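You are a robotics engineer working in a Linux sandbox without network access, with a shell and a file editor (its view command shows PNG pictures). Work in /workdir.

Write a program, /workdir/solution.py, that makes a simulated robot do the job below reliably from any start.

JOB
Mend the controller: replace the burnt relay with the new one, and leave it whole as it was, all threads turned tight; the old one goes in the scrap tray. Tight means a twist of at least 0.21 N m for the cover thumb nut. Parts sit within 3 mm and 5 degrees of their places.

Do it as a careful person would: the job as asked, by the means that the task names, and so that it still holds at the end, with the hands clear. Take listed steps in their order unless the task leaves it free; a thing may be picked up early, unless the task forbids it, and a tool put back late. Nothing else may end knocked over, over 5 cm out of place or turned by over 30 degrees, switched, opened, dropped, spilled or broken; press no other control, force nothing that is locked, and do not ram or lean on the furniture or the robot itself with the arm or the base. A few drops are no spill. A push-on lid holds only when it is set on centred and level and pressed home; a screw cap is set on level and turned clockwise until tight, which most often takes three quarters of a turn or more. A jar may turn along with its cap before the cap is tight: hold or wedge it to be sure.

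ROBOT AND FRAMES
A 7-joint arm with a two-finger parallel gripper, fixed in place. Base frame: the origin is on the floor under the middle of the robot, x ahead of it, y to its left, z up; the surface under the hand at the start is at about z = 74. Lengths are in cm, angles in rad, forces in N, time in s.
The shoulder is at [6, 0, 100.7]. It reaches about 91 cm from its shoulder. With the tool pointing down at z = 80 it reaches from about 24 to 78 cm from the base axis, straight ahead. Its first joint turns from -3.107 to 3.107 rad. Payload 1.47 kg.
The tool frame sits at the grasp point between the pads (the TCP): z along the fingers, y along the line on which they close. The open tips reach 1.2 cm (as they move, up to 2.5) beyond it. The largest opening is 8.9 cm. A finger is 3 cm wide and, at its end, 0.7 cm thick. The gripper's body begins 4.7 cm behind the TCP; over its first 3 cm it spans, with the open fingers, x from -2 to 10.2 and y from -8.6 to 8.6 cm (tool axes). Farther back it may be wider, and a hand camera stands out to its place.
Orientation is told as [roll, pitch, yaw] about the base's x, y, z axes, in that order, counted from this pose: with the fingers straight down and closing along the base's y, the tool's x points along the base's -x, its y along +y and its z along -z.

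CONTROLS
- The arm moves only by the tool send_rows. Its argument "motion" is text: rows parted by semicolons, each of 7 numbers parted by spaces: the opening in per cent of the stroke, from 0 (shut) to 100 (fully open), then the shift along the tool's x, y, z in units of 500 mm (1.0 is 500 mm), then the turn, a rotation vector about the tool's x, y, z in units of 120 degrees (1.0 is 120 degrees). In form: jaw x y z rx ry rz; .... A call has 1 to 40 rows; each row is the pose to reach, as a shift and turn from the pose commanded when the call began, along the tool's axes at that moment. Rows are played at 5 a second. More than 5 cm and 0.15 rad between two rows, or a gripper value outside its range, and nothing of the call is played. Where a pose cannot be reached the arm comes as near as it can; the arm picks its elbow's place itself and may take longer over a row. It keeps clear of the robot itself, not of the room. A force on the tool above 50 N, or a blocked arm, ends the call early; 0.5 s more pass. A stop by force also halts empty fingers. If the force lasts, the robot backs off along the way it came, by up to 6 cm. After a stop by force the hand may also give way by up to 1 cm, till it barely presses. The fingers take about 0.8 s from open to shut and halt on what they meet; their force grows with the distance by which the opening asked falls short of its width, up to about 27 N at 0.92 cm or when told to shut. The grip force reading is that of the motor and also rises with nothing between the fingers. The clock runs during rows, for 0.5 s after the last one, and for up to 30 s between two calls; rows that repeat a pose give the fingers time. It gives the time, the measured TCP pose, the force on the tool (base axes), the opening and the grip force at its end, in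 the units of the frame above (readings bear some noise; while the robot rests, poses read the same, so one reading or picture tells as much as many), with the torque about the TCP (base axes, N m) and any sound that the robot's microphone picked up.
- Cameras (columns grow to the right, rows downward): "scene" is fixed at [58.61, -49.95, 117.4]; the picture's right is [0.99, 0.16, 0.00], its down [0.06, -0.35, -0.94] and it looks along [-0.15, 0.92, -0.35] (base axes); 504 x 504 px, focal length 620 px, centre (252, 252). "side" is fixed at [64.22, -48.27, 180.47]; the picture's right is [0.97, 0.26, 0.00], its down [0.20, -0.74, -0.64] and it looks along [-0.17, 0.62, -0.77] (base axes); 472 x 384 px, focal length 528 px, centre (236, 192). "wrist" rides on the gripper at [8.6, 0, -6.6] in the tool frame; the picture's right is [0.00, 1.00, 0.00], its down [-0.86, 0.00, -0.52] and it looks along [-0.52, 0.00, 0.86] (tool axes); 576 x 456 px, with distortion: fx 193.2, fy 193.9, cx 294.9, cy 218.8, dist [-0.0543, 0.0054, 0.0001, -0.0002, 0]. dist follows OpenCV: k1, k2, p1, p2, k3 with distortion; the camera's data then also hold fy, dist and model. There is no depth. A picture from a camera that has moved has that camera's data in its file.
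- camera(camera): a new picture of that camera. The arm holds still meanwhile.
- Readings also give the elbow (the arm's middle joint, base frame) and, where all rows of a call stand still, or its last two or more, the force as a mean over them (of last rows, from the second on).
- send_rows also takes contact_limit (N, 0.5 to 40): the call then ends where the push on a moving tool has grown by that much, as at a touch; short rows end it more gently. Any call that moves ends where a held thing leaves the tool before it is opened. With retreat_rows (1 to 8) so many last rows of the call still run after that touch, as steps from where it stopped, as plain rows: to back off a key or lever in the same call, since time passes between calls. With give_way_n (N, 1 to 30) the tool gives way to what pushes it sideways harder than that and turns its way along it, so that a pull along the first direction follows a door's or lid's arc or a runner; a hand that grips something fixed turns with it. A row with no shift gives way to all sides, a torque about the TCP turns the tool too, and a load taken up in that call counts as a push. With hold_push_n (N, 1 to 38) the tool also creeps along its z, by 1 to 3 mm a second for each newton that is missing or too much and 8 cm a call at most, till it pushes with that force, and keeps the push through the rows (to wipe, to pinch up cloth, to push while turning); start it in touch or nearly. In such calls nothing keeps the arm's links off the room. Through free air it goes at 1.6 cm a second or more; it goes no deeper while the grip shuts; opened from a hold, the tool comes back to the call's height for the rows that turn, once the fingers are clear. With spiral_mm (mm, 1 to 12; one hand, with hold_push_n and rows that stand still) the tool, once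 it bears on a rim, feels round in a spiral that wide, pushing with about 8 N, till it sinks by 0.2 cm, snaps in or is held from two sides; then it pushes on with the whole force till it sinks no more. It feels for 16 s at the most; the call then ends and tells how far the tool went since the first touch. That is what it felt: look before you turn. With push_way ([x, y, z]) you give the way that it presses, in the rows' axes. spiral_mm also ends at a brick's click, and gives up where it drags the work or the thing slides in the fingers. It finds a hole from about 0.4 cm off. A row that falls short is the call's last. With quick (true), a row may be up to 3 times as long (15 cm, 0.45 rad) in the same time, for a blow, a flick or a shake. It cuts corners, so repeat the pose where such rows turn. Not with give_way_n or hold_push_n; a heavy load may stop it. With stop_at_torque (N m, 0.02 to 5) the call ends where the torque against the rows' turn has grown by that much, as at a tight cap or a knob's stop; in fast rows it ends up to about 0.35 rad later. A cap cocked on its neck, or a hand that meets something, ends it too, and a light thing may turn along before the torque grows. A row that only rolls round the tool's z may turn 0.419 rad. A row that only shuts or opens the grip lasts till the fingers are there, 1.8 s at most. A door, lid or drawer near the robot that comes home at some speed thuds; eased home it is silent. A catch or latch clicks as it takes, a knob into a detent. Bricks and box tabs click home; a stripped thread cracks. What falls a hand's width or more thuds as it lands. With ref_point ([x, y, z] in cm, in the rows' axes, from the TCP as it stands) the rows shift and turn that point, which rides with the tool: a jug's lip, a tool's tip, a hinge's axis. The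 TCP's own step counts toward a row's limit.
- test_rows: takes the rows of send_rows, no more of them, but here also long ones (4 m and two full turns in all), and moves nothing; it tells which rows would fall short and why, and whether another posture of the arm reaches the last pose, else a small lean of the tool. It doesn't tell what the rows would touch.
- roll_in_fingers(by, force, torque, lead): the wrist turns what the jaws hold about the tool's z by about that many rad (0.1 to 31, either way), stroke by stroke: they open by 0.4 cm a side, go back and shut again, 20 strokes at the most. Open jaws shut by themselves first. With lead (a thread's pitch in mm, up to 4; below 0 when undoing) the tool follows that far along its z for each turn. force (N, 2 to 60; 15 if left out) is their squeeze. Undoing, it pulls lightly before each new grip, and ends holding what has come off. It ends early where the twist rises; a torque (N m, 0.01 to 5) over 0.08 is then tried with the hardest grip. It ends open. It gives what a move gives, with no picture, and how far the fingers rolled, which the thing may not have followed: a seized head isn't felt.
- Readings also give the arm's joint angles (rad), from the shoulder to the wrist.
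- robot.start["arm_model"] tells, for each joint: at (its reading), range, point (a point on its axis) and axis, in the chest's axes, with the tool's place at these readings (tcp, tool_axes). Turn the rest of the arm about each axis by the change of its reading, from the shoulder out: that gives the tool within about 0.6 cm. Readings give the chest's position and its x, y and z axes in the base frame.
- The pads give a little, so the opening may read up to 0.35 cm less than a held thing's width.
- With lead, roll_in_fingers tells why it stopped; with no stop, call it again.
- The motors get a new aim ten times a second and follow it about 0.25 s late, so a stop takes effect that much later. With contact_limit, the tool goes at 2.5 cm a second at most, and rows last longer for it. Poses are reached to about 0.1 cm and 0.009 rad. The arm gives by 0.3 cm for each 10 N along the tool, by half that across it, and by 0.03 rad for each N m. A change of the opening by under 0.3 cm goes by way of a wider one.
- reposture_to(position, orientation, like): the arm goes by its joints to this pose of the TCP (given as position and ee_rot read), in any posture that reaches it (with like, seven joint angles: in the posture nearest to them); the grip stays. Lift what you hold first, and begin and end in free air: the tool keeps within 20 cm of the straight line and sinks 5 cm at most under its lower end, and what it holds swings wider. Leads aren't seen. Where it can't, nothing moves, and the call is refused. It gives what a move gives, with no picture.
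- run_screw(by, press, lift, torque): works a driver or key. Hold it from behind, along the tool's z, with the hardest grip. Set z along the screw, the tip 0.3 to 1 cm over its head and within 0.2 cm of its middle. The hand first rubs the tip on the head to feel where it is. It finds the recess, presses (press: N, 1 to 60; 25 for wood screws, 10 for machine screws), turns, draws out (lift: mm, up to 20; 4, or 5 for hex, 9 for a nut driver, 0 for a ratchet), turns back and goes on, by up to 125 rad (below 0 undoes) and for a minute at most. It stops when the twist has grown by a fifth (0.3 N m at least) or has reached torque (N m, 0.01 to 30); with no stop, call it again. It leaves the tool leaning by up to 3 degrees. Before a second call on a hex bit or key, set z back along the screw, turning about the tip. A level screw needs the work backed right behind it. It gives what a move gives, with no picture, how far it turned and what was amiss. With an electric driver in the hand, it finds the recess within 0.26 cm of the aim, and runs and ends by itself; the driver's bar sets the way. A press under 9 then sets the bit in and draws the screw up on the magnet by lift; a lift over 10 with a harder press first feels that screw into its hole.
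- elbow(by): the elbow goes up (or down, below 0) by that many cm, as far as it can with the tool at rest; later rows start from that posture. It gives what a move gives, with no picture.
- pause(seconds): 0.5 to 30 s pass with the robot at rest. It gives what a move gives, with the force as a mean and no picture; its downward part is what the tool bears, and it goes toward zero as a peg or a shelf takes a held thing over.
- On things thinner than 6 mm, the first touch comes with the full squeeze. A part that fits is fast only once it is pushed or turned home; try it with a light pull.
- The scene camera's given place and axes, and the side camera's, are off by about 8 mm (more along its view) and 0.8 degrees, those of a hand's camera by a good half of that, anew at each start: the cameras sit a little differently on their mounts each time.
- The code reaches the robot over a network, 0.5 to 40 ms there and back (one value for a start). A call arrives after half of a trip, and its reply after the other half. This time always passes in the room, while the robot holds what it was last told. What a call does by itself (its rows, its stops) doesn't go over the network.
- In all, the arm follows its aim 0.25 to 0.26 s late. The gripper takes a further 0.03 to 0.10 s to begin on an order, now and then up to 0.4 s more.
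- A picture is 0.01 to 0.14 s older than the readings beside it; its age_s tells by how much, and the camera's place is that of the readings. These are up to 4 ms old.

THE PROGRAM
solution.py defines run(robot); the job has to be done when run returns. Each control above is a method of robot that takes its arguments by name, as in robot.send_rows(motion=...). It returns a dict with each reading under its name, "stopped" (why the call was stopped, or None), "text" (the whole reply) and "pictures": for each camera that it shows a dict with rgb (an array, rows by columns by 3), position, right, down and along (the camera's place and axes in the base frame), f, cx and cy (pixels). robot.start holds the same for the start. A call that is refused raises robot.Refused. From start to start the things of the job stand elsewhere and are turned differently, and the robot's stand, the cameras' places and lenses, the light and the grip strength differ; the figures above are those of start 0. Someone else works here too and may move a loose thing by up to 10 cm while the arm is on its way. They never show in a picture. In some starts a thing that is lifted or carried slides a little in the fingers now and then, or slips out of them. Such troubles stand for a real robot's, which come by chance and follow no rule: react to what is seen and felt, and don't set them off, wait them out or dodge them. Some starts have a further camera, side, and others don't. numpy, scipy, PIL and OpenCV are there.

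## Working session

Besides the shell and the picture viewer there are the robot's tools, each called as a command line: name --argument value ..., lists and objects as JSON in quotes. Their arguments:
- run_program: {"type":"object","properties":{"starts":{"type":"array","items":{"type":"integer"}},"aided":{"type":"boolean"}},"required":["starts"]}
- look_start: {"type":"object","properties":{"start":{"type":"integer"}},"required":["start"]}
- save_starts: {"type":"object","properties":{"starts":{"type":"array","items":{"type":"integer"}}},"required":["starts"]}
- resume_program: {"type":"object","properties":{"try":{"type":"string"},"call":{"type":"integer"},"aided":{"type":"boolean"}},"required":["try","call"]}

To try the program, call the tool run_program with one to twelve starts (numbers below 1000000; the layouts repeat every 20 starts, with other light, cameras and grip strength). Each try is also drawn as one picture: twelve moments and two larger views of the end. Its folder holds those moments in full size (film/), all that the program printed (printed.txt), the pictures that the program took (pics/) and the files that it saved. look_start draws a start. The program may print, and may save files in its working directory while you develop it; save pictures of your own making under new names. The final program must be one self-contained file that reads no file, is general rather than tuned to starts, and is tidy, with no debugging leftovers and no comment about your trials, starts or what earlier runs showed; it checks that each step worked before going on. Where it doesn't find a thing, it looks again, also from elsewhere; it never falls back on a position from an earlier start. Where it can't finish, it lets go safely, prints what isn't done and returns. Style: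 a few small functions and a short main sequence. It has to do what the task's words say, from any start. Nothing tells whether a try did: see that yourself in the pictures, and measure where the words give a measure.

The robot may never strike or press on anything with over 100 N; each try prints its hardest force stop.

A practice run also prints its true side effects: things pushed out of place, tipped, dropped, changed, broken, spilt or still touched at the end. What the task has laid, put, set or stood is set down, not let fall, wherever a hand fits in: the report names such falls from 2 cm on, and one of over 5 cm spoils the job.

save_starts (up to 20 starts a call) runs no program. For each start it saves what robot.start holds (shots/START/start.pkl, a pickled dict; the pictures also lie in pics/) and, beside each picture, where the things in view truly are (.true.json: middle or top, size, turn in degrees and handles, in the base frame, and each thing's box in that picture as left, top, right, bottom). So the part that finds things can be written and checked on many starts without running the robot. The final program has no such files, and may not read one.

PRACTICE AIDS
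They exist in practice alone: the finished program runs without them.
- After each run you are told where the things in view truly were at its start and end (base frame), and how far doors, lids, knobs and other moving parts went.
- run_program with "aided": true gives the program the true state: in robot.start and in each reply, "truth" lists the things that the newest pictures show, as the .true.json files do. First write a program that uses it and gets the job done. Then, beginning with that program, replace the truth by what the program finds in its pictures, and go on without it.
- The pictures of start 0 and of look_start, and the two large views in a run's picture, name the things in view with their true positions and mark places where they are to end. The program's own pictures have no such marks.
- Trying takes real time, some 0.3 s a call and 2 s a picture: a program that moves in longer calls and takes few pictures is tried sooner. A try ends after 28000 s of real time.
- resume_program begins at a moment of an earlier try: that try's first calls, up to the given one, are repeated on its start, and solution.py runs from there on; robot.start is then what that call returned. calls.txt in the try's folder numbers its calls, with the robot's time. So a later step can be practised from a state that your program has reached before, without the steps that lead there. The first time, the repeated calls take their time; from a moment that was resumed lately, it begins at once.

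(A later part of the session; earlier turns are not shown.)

View /tmp/m_scene0.jpg

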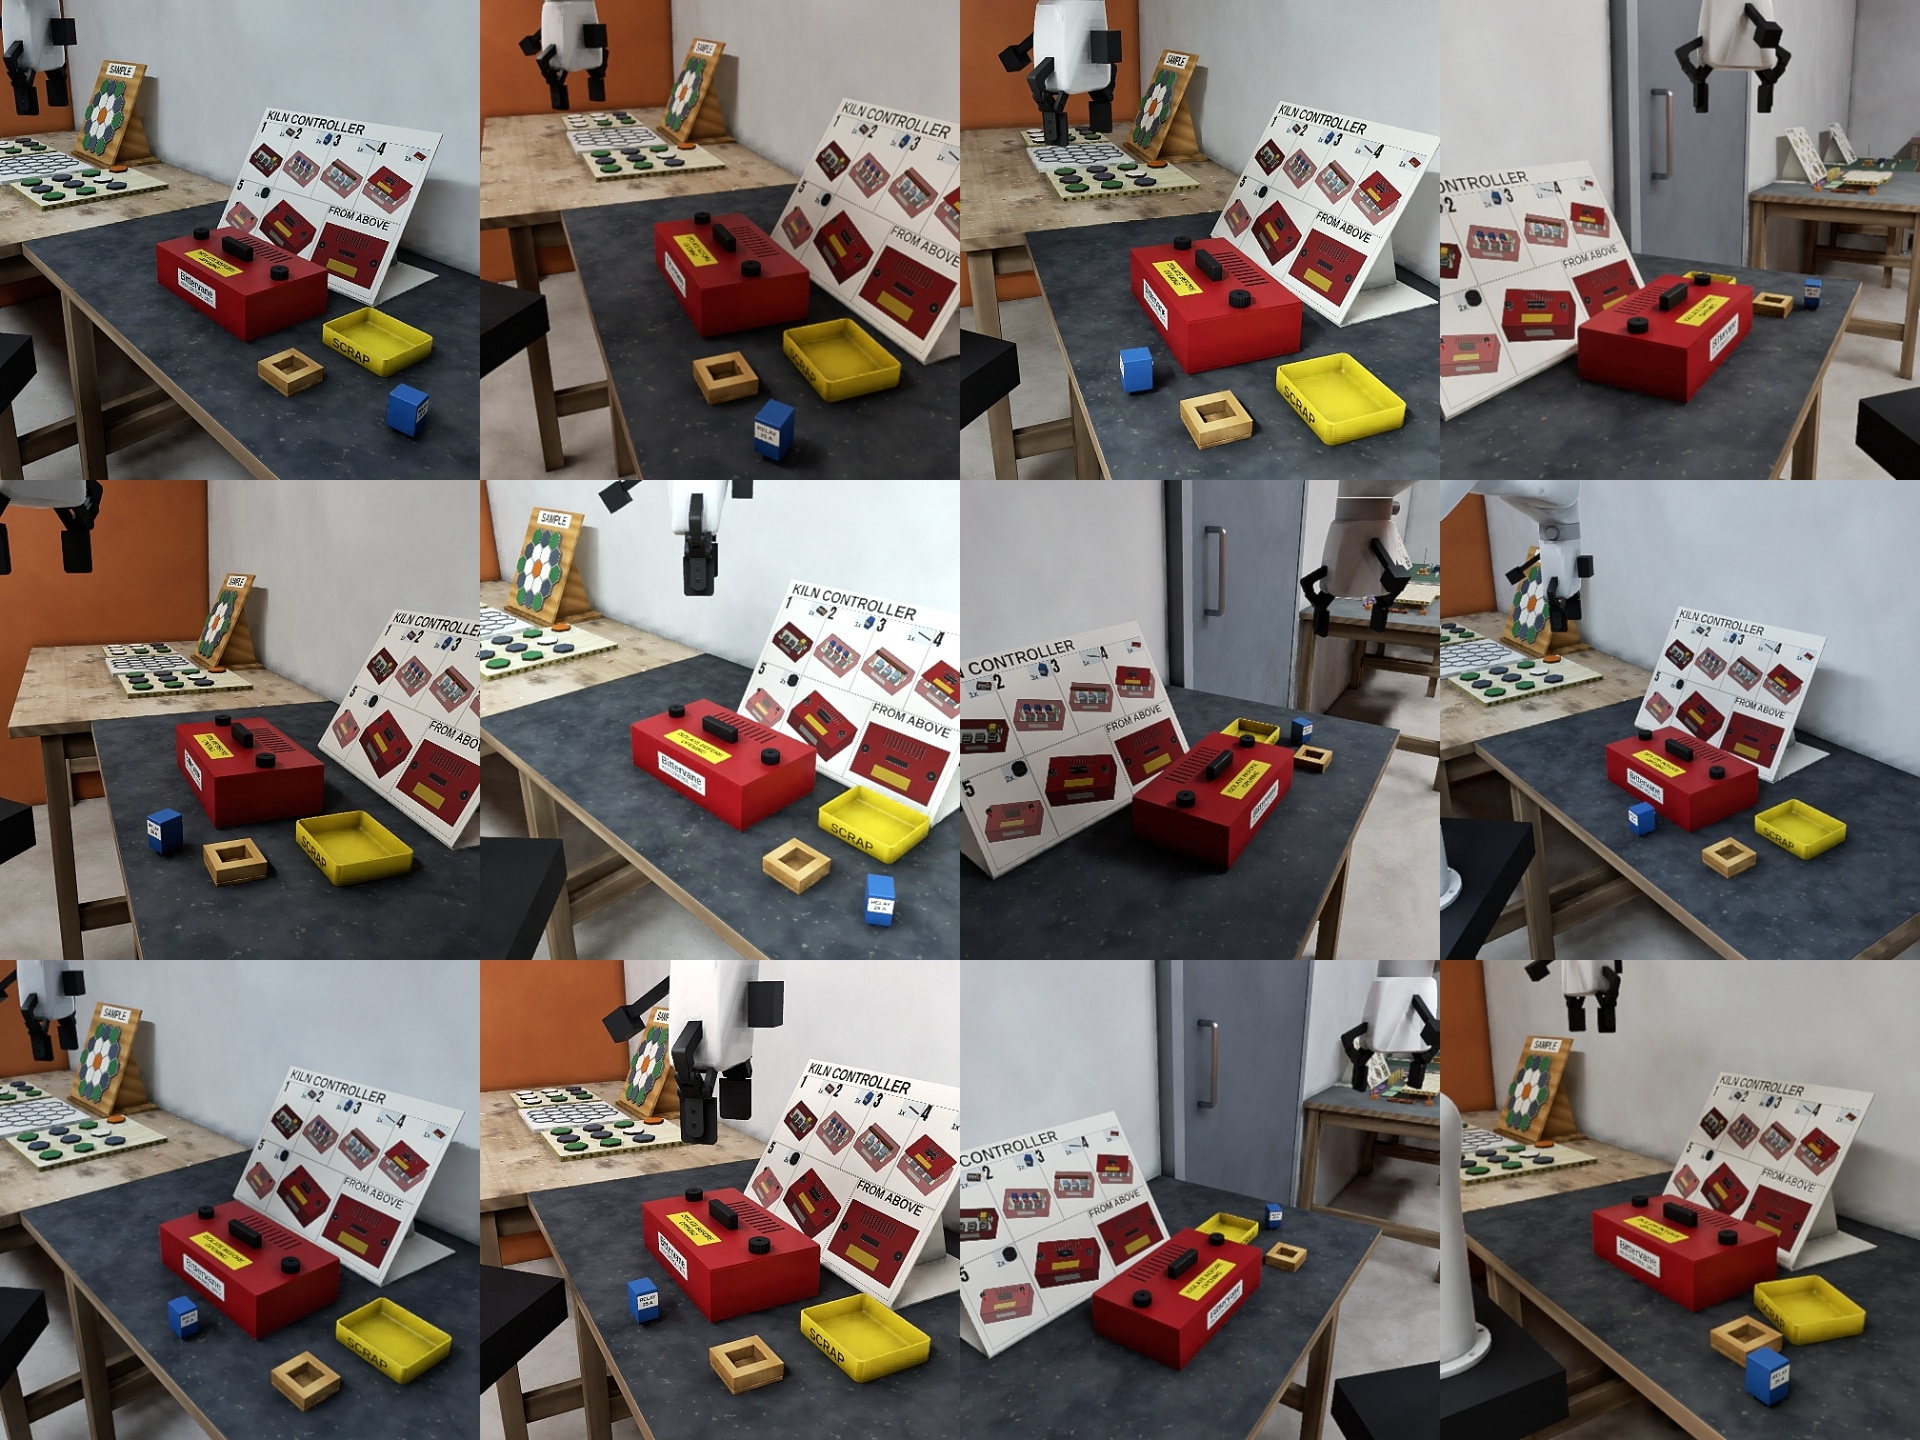

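View /tmp/m_scene1.jpg

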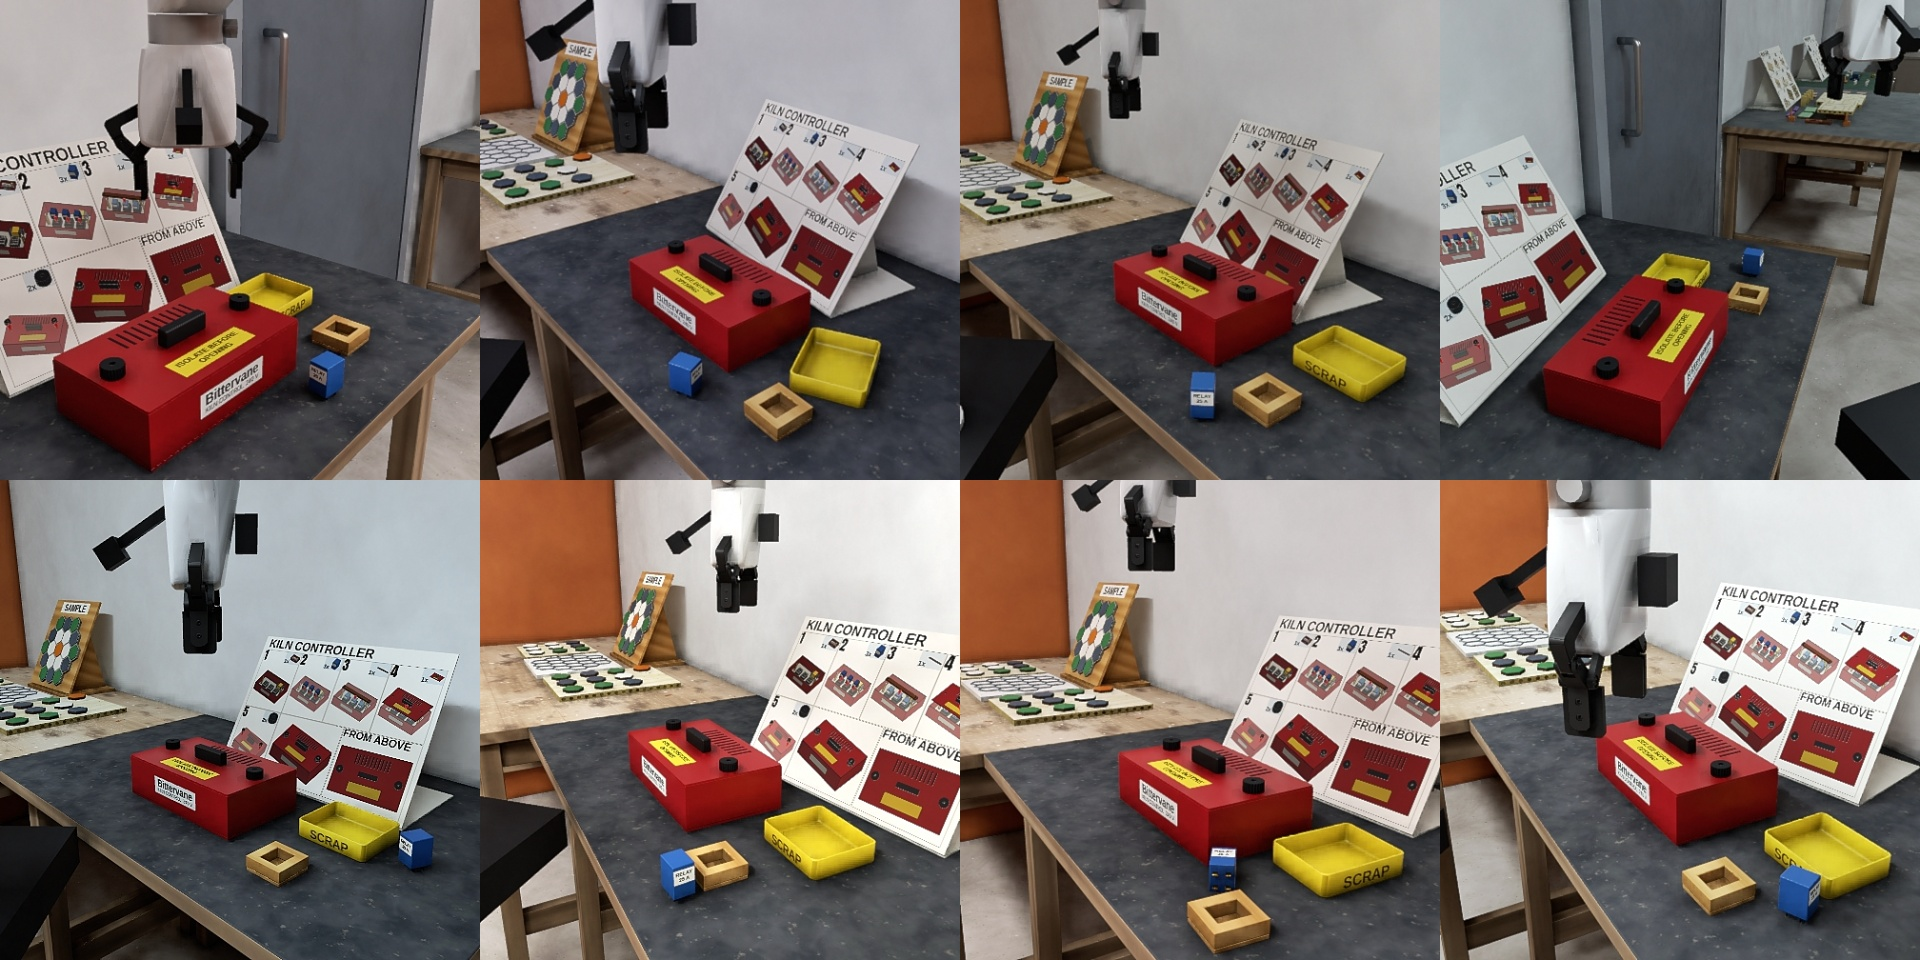

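View /tmp/m_side0.jpg

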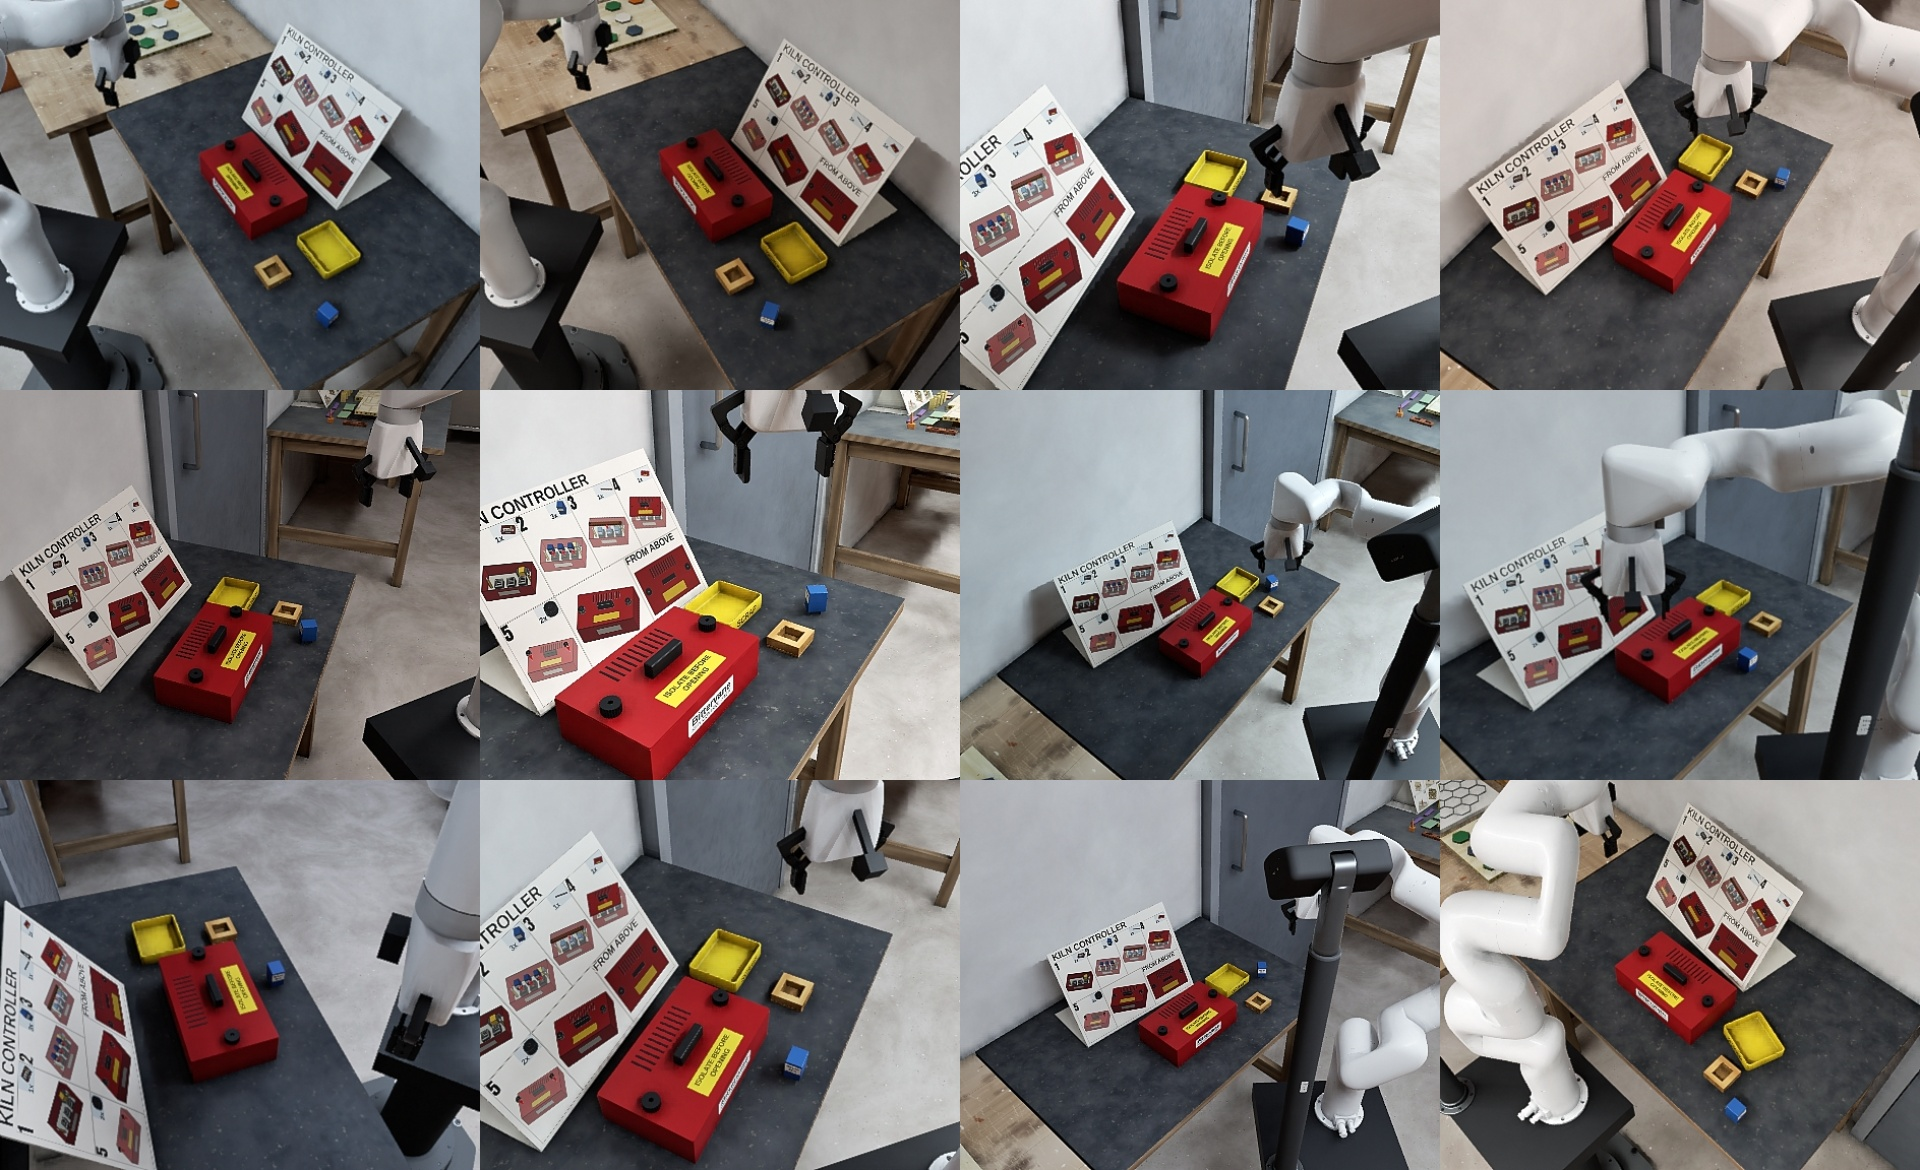

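View /tmp/m_side1.jpg

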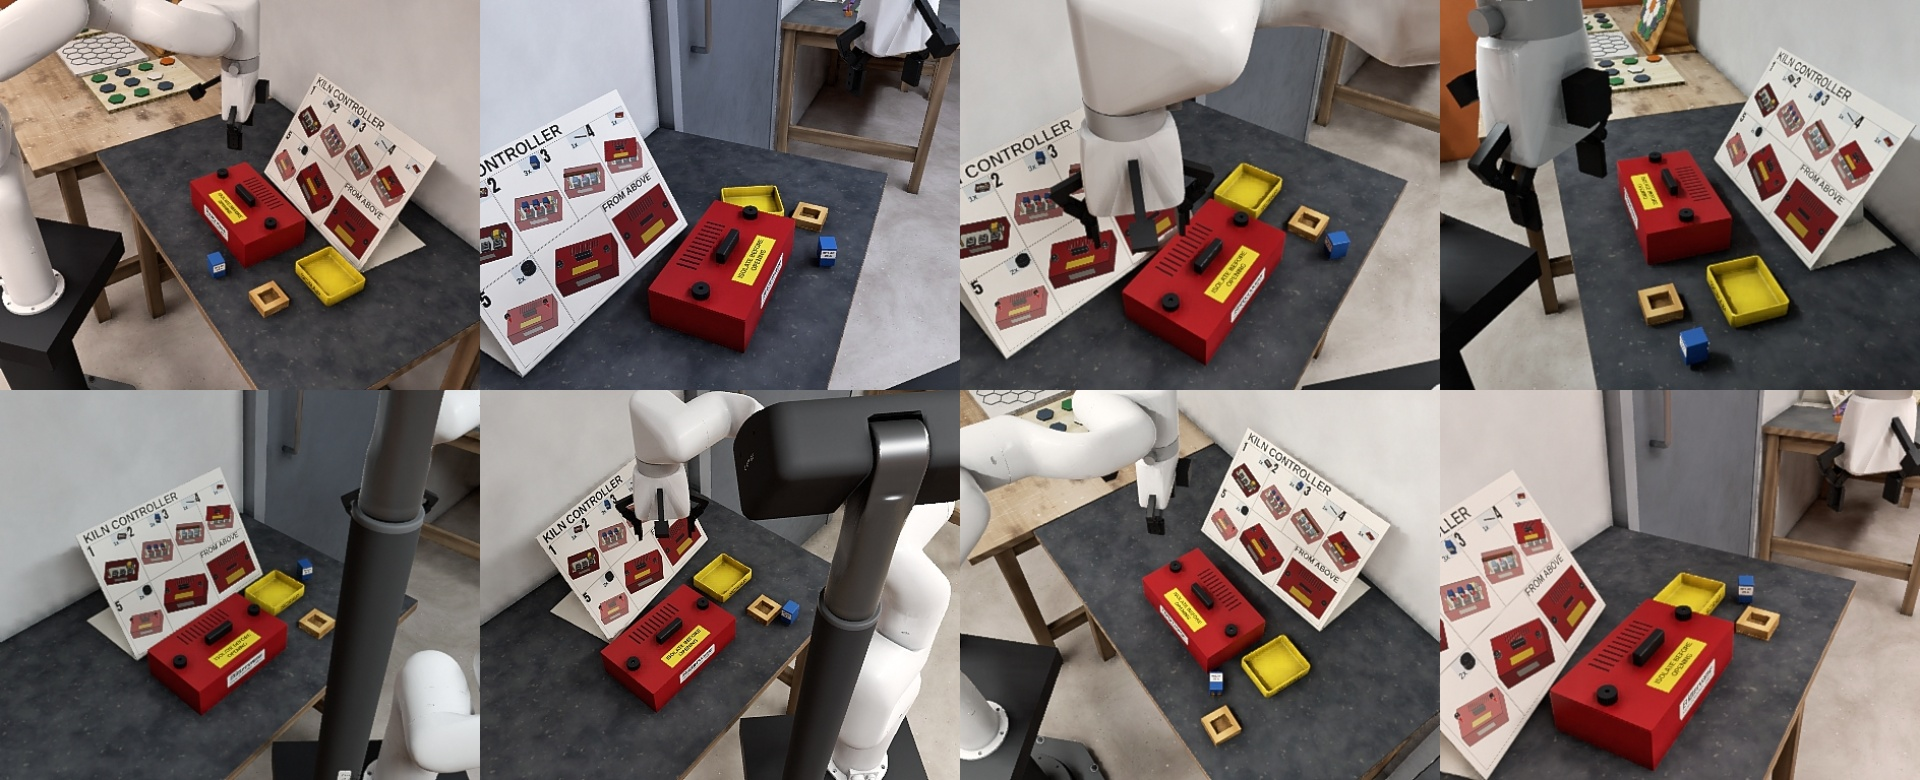

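```bash
cd /workdir; python3 -c "
import cv2,numpy as np
a=cv2.imread('shots/6/pics/000_scene.png');print(a.shape)
a=cv2.resize(a[130:420,0:260],None,fx=3.5,fy=3.5,interpolation=cv2.INTER_CUBIC)
b=cv2.imread('shots/9/pics/000_scene.png')
b=cv2.resize(b[90:380,244:504],None,fx=3.5,fy=3.5,interpolation=cv2.INTER_CUBIC)
cv2.imwrite('/tmp/a.png',np.hstack([a,b]))
ims=[cv2.imread(f'shots/{s}/pics/000_wrist.png') for s in [3,5,6,12,17,18]]
cv2.imwrite('/tmp/b.png',np.vstack([np.hstack(ims[:3]),np.hstack(ims[3:])]))
"
```

```text
(504, 504, 3)
```

View /tmp/a.png

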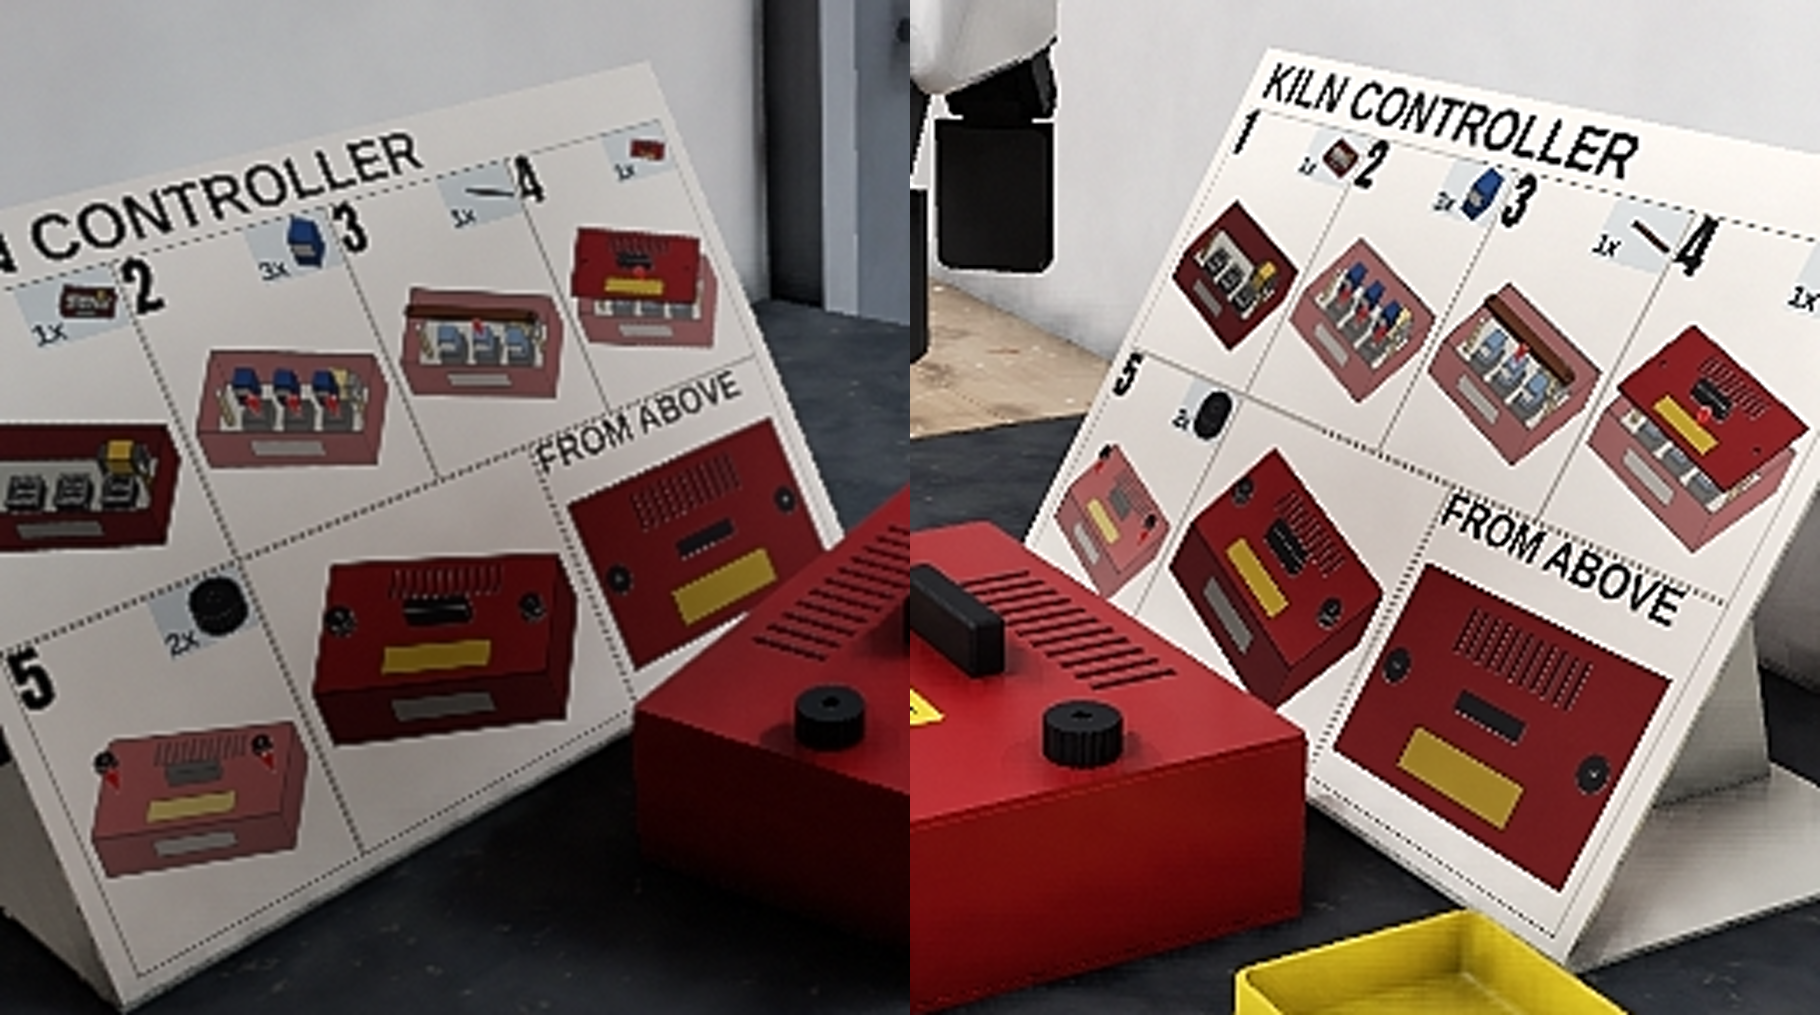

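View /tmp/b.png

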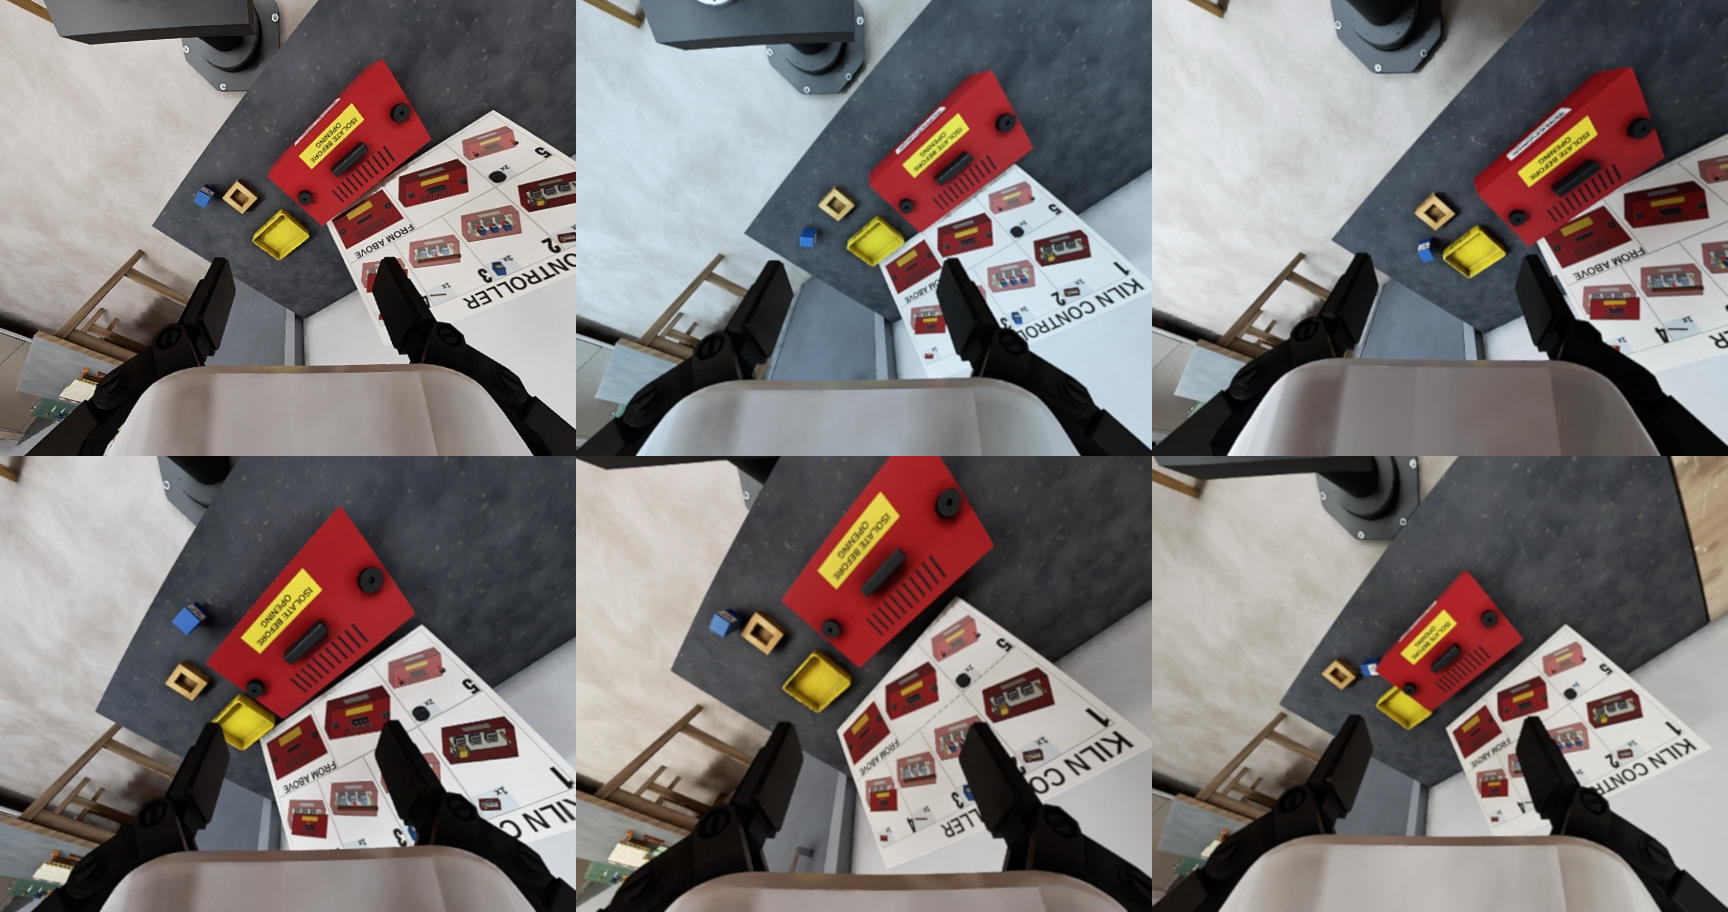

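```bash
mkdir -p /workdir/dev; cd /workdir/dev; cat > lib0.py <<'E'
import numpy as np, cv2, pickle
from scipy.spatial.transform import Rotation as Rot
np.set_printoptions(precision=3, suppress=True, linewidth=150)
DOWN = np.diag([-1., 1., -1.])
def Rz(a): return Rot.from_euler('z', a).as_matrix()
def ori(yaw, pitch=0., roll=0.): return Rot.from_euler('xyz', [roll, pitch, yaw]).as_matrix() @ DOWN
class Arm:
    def __init__(s, robot):
        s.r = robot; s.take(robot.start); s.jaw = s.last['gripper_width']; s.sync(); s.v = True
    def take(s, rd):
        s.last = rd
        s.p = np.array(rd['position'], float)
        s.R = Rot.from_euler('xyz', rd['ee_rot']).as_matrix() @ DOWN
        return rd
    def sync(s): s.cp, s.cR = s.p.copy(), s.R.copy()
    def show(s, tag=''):
        d = s.last
        print(f"[{tag}] t={d['t']} p={d['position']} r={d['ee_rot']} F={d['ft_force']} M={d['moment']} w={d['gripper_width']} g={d['finger_force']} q={d['joint angles']} stop={d['stopped']}")
        extra = [l for l in d['text'].split('\n') if l.split(':')[0] not in ('t','position','ee_rot','ft_force','moment','gripper_width','finger_force','joint angles','elbow','chest position','chest axes')]
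        if extra: print('     >>', extra)
    def go(s, p=None, R=None, jaw=None, step=3., hold=0, tag='', **kw):
        p = s.cp if p is None else np.array(p, float)
        R = s.cR if R is None else R
        if jaw is not None: s.jaw = jaw
        while True:
            d = s.cR.T @ (p - s.cp); w = Rot.from_matrix(s.cR.T @ R).as_rotvec()
            n = max(1, int(np.ceil(max(np.linalg.norm(d) / step, np.linalg.norm(w) / .14))))
            m = min(n, 40 - hold)
            fr = [(i + 1) / n for i in range(m)] + [m / n] * hold
            j = float(np.clip(s.jaw / 8.9 * 100, 0, 100))
            rows = '; '.join(' '.join(f'{x:.5f}' for x in [j, *(d * f / 50), *(w * f / np.radians(120))]) for f in fr)
            s.take(s.r.send_rows(motion=rows, **kw))
            if s.v: s.show(tag)
            if s.last['stopped'] or 'hold_push_n' in kw or 'give_way_n' in kw:
                s.sync(); return s.last
            s.cp = s.cp + s.cR @ d * fr[-1]; s.cR = s.cR @ Rot.from_rotvec(w * fr[-1]).as_matrix()
            if m == n: return s.last
    def call(s, name, **kw):
        s.take(getattr(s.r, name)(**kw)); s.show(name)
        if name != 'pause': s.sync()
        return s.last
    def pic(s, cam='wrist'):
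        rd = s.r.camera(camera=cam)
        if 'position' in rd: s.take(rd)
        return rd['pictures'][cam]
def things(rd):
    return rd.get('truth')
E
cat > e1.py <<'E'
def run(robot):
    a = Arm(robot)
    print(robot.start['truth'])
    c = np.array([44.27, 38.9, 0]); U = Rz(-np.pi/4)
    P = lambda u, v, z: c + U @ np.array([u, v, 0.]) + [0, 0, z]
    Y = lambda d: ori(np.radians(-45 + d))
    a.go(P(0, -8, 105), Y(0))
    print(a.last.keys(), a.last['pictures'].keys())
    a.pic(); print(a.last['text'], a.last.keys(), a.last['truth'])
    a.go(P(0, -3, 95), Y(0)); a.pic()
    a.go(P(0, -3, 95), Y(-90)); a.pic()
    a.go(P(0, -3, 95), Y(-180)); a.pic()
    a.go(P(-10.8, 0, 90), Y(-180)); a.pic()
    a.go(P(-10.8, 0, 90), Y(-90), jaw=4.2); a.pic()
    a.go(P(-10.8, 0, 86), Y(-90)); a.pic()
    a.go(P(-10.8, 0, 83), step=.3, contact_limit=3)
    a.go(P(-10.8, 0, 84.4), step=1); a.pic(); a.pic('scene')
    a.call('roll_in_fingers', by=-25, lead=-1.0, torque=0.6)
    a.pic(); a.pic('scene')
E
cat lib0.py e1.py > ../solution.py
```

```text
(no output)
```

run_program --starts '[0]' --aided true

```text
start 0: the program ran to its end; ended at 83 s after 21 calls; force stops 0; side effects: none; picture: runs/002_start0/film.png
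truly, at the start (base frame, cm): controller cover middle [44.3, 38.9, 82.7], turned -45.0 degrees; relay middle [68.5, 7.8, 76.5], turned 57.0 degrees; cover thumb nut middle [36.6, 46.5, 82.4], turned -45.0 degrees; cover thumb nut middle [51.9, 31.3, 82.4], turned -45.0 degrees; scrap tray top [66.2, 25.5, 74.4], turned -45.0 degrees; kiln controller middle [44.3, 38.9, 78.2], turned -45.0 degrees
truly, at the end (base frame, cm): controller cover middle [44.3, 38.9, 82.7], turned -45.0 degrees; relay middle [68.5, 7.8, 76.5], turned 57.0 degrees; cover thumb nut middle [36.6, 46.5, 82.6], turned 139.0 degrees; cover thumb nut middle [51.9, 31.3, 82.4], turned -45.0 degrees; scrap tray top [66.2, 25.5, 74.4], turned -45.0 degrees; kiln controller middle [44.3, 38.9, 78.2], turned -45.0 degrees; leaflet middle [56.8, 59.6, 87.3], turned -41.0 degrees; spares holder middle [54.9, 16.3, 75.1], turned -45.0 degrees; scrap tray middle [66.2, 25.5, 75.5], turned -45.0 degrees
 95.02] r=[0.0, -0.004, -0.785] F=[-0.4, -0.3, 1.0] M=[0.0, 0.01, -0.01] w=8.87 g=0.0 q=[0.956, 0.173, -0.175, 1.881, 0.031, 1.091, -1.587] stop=None
     >> ["joints allow a turn about the tool's z of: [4.712, -1.396]"]
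[] t=6.5 p=[42.14, 36.78, 95.03] r=[0.0, -0.002, -2.36] F=[0.4, -0.1, -0.7] M=[0.0, 0.0, 0.01] w=8.87 g=0.0 q=[1.108, 0.178, -0.337, 1.883, 0.066, 1.093, -0.037] stop=None
     >> ["joints allow a turn about the tool's z of: [3.142, -2.967]"]
[] t=9.4 p=[42.15, 36.75, 94.98] r=[0.0, 0.0, 2.351] F=[-0.2, -0.4, 0.7] M=[0.05, 0.04, 0.0] w=8.87 g=0.0 q=[1.178, 0.182, -0.412, 1.887, 0.08, 1.089, 1.525] stop=None
     >> ["joints allow a turn about the tool's z of: [1.571, -4.538]"]
[] t=11.0 p=[36.59, 46.46, 89.97] r=[0.002, 0.002, 2.353] F=[0.3, 0.9, -0.1] M=[0.02, -0.04, -0.03] w=8.87 g=0.1 q=[1.311, 0.372, -0.367, 1.782, 0.152, 1.018, 1.677] stop=None
     >> ["joints allow a turn about the tool's z of: [1.92, -4.887]"]
[] t=13.9 p=[36.64, 46.6, 89.99] r=[0.004, -0.002, -2.353] F=[0.9, 0.1, -0.6] M=[0.03, 0.0, 0.0] w=4.21 g=0.2 q=[1.127, 0.36, -0.155, 1.777, 0.061, 1.014, 0.159] stop=None
     >> ["joints allow a turn about the tool's z of: [3.491, -3.316]"]
[] t=14.9 p=[36.61, 46.65, 86.01] r=[0.002, -0.002, -2.354] F=[-0.5, 0.2, 0.5] M=[0.02, -0.04, 0.03] w=4.21 g=0.1 q=[1.119, 0.41, -0.143, 1.822, 0.07, 0.916, 0.157] stop=None
     >> ["joints allow a turn about the tool's z of: [3.491, -3.84]"]
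[] t=17.1 p=[36.65, 46.57, 84.08] r=[0.004, -0.002, -2.354] F=[0.3, -0.1, 1.3] M=[-0.01, -0.01, 0.01] w=4.25 g=0.7 q=[1.114, 0.44, -0.138, 1.84, 0.073, 0.871, 0.155] stop=stopped in row 8: the force on the tool changed by as much as was asked; the commanded pose now lies on the row's line, as far along as the tool got
     >> ["joints allow a turn about the tool's z of: [3.491, -3.84]", "stopped in row 8: the force on the tool changed by as much as was asked; the commanded pose now lies on the row's line, as far along as the tool got"]
[] t=17.8 p=[36.65, 46.57, 84.45] r=[0.002, -0.002, -2.354] F=[0.7, 0.6, -0.5] M=[0.01, 0.0, 0.02] w=4.21 g=0.1 q=[1.112, 0.431, -0.138, 1.84, 0.072, 0.878, 0.154] stop=None
     >> ["joints allow a turn about the tool's z of: [3.491, -3.84]"]
[roll_in_fingers] t=83.1 p=[36.62, 46.52, 84.71] r=[0.0, -0.005, 1.136] F=[-0.1, -1.1, -0.7] M=[-0.02, -0.03, 0.03] w=4.24 g=0.0 q=[0.269, 0.585, 0.838, 1.822, -0.522, 0.965, -2.95] stop=None
     >> ['mean force: [0.19, -0.04, 0.18]', 'fingers rolled: -16.057', 'strokes: 6']
```

```bash
cd /workdir/runs/002_start0; ls . pics film; cat calls.txt | cut -c1-200; head -c 5000 printed.txt
```

```text
.:
calls.txt
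film
film.png
pics
printed.txt
solution.py

film:
00_0s.png
01_6s.png
02_6s.png
03_14s.png
04_14s.png
05_18s.png
06_18s.png
07_83s.png
08_83s.png
09_83s.png
10_83s.png
11_83s.png

pics:
000_scene.json
000_scene.png
000_side.json
000_side.png
000_wrist.json
000_wrist.png
002_wrist.json
002_wrist.png
004_wrist.json
004_wrist.png
007_wrist.json
007_wrist.png
009_wrist.json
009_wrist.png
011_wrist.json
011_wrist.png
014_wrist.json
014_wrist.png
016_wrist.json
016_wrist.png
019_wrist.json
019_wrist.png
020_scene.json
020_scene.png
023_wrist.json
023_wrist.png
024_scene.json
024_scene.png
1 2.2 s send_rows
2 2.2 s camera
3 3.5 s send_rows
4 3.5 s camera
5 6.5 s send_rows
6 6.5 s camera
7 9.4 s send_rows
8 9.4 s camera
9 11.0 s send_rows
10 11.0 s camera
11 13.9 s send_rows
12 14.0 s camera
13 14.9 s send_rows
14 14.9 s camera
15 17.1 s send_rows
16 17.8 s send_rows
17 17.9 s camera
18 17.9 s camera
19 83.1 s roll_in_fingers
20 83.1 s camera
21 83.2 s camera
[{'name': 'controller cover', 'centre': [44.3, 38.9, 82.7], 'size': [26.0, 16.0, 2.7], 'yaw': -45.0, 'tilt': 0, 'foot_top_z': [81.4, 84.1]}, {'name': 'relay', 'centre': [68.5, 7.8, 76.5], 'size': [2.8, 3.4, 5.0], 'yaw': 57.0, 'tilt': 0, 'foot_top_z': [74.0, 79.0]}, {'name': 'cover thumb nut', 'centre': [36.6, 46.5, 82.4], 'size': [2.8, 2.8, 1.4], 'yaw': -45.0, 'tilt': 0, 'foot_top_z': [81.7, 83.1]}, {'name': 'cover thumb nut', 'centre': [51.9, 31.3, 82.4], 'size': [2.8, 2.8, 1.4], 'yaw': -45.0, 'tilt': 0, 'foot_top_z': [81.7, 83.1]}, {'name': 'scrap tray', 'top': [66.2, 25.5, 74.4], 'size': [10.8, 8.8], 'yaw': -45.0}, {'name': 'kiln controller', 'centre': [44.3, 38.9, 78.2], 'size': [26.0, 16.0, 8.4], 'yaw': -45.0, 'tilt': 0, 'foot_top_z': [74.0, 82.4]}]
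[] t=2.2 p=[38.76, 33.19, 104.96] r=[0.0, -0.002, -0.787] F=[-0.1, 0.4, -0.6] M=[0.05, -0.01, 0.02] w=8.87 g=0.0 q=[0.984, -0.045, -0.188, 1.854, -0.01, 1.333, -1.555] stop=None
     >> ["joints allow a turn about the tool's z of: [4.538, -1.396]"]
dict_keys(['stopped', 'text', 't', 'position', 'ee_rot', 'ft_force', 'moment', 'gripper_width', 'finger_force', 'joint angles', 'elbow', "joints allow a turn about the tool's z of", 'chest position', 'chest axes', 'truth', 'pictures']) dict_keys([])
t: 2.2
position: [38.76, 33.19, 104.96]
ee_rot: [0.0, -0.002, -0.787]
ft_force: [-0.1, 0.4, -0.6]
moment: [0.05, -0.01, 0.02]
gripper_width: 8.87
finger_force: 0.0
joint angles: [0.984, -0.045, -0.188, 1.854, -0.01, 1.333, -1.555]
elbow: [9.02, 2.86, 130.22]
joints allow a turn about the tool's z of: [4.538, -1.396]
chest position: [0.01, -0.01, 100.69]
chest axes: [[1.0, 0.0, 0.0], [0.0, 1.0, 0.0], [0.0, 0.0, 1.0]] dict_keys(['stopped', 'text', 't', 'position', 'ee_rot', 'ft_force', 'moment', 'gripper_width', 'finger_force', 'joint angles', 'elbow', "joints allow a turn about the tool's z of", 'chest position', 'chest axes', 'truth', 'pictures']) [{'name': 'controller cover', 'centre': [44.3, 38.9, 82.7], 'size': [26.0, 16.0, 2.7], 'yaw': -45.0, 'tilt': 0, 'foot_top_z': [81.4, 84.1]}, {'name': 'relay', 'centre': [68.5, 7.8, 76.5], 'size': [2.8, 3.4, 5.0], 'yaw': 57.0, 'tilt': 0, 'foot_top_z': [74.0, 79.0]}, {'name': 'cover thumb nut', 'centre': [36.6, 46.5, 82.4], 'size': [2.8, 2.8, 1.4], 'yaw': -45.0, 'tilt': 0, 'foot_top_z': [81.7, 83.1]}, {'name': 'cover thumb nut', 'centre': [51.9, 31.3, 82.4], 'size': [2.8, 2.8, 1.4], 'yaw': -45.0, 'tilt': 0, 'foot_top_z': [81.7, 83.1]}, {'name': 'scrap tray', 'top': [66.2, 25.5, 74.4], 'size': [10.8, 8.8], 'yaw': -45.0}, {'name': 'kiln controller',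 'centre': [44.3, 38.9, 78.2], 'size': [26.0, 16.0, 8.4], 'yaw': -45.0, 'tilt': 0, 'foot_top_z': [74.0, 82.4]}, {'name': 'spares holder', 'centre': [54.9, 16.3, 75.1], 'size': [6.0, 6.0, 2.2], 'yaw': -45.0, 'tilt': 0, 'foot_top_z': [74.0, 76.2]}, {'name': 'leaflet', 'centre': [56.8, 59.6, 87.3], 'size': [42.0, 19.3, 26.5], 'yaw': -41.0, 'tilt': 0, 'foot_top_z': [74.0, 100.5]}, {'name': 'scrap tray', 'centre': [66.2, 25.5, 75.5], 'size': [12.0, 10.0, 3.0], 'yaw': -45.0, 'tilt': 0, 'foot_top_z': [74.0, 77.0]}]
[] t=3.5 p=[42.28, 36.83, 95.02] r=[0.0, -0.004, -0.785] F=[-0.4, -0.3, 1.0] M=[0.0, 0.01, -0.01] w=8.87 g=0.0 q=[0.956, 0.173, -0.175, 1.881, 0.031, 1.091, -1.587] stop=None
     >> ["joints allow a turn about the tool's z of: [4.712, -1.396]"]
[] t=6.5 p=[42.14, 36.78, 95.03] r=[0.0, -0.002, -2.36] F=[0.4, -0.1, -0.7] M=[0.0, 0.0, 0.01] w=8.87 g=0.0 q=[1.108, 0.178, -0.337, 1.883, 0.066, 1.093, -0.037] stop=None
     >> ["joints allow a turn about the tool's z of: [3.142, -2.967]"]
[] t=9.4 p=[42.15, 36.75, 94.98] r=[0.0, 0.0, 2.351] F=[-0.2, -0.4, 0.7] M=[0.05, 0.04, 0.0] w=8.87 g=0.0 q=[1.178, 0.182, -0.412, 1.887, 0.08, 1.089, 1.525] stop=None
     >> ["joints allow a turn about the tool's z of: [1.571, -4.538]"]
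[] t=11.0 p=[36.59, 46.46, 89.97] r=[0.002, 0.002, 2.353] F=[0.3, 0.9, -0.1] M=[0.02, -0.04, -0.03] w=8.87 g=0.1 q=[1.311, 0.372, -0.367, 1.782, 0.152, 1.018, 1.677] stop=None
     >> ["joints allow a turn about the tool's z of: [1.92, -4.887]"]
[] t=13.9 p=[36.64, 46.6, 89.99] r=[0.004, -0.002, -2.353] F=[0.9, 0.1, -0.6] M=[0.03, 0.0, 0.0] w=4.21 g=0.2 q=[1.127, 0.36, -0.155, 1.777, 0.061, 1.014, 0.159] stop=None
     >> ["joints allow a turn about the tool's z of: [3.491, -3.316]"]
[] t=14.9 p=[36.61, 46.65, 86.01] r=[0.002, -0.002, -2.354] F=[-0.5, 0.2, 0.5] M=[0.02, -0.04, 0.03] w=4.21 g=0.1 q=[1.119, 0.41, -0.143, 1.822, 0.07, 0.916, 0.157] stop=None
     >> ["joints allow a turn about the tool's z of: [3.491, -3.84]"]
[] t=17.1 p=[36.65, 46.57, 84.08] r=[0.004, -0.002, -2.354] F=[0.3, -0.1, 1.3] M=[-0.01, -0.01, 0.01] w=4.25 g=0.7 q=[1.114, 0.44, -0.138, 1.84, 0.073, 0.871, 0.155] stop=stopped in row 8: the force on the tool changed by as much as was asked; the commanded pose now lies on the row's line, as far along as the tool got
     >> ["joints allow a turn about the tool's z of: [3.491, -3.84]", "stopped in row 8: the force on the tool changed by as much a
```

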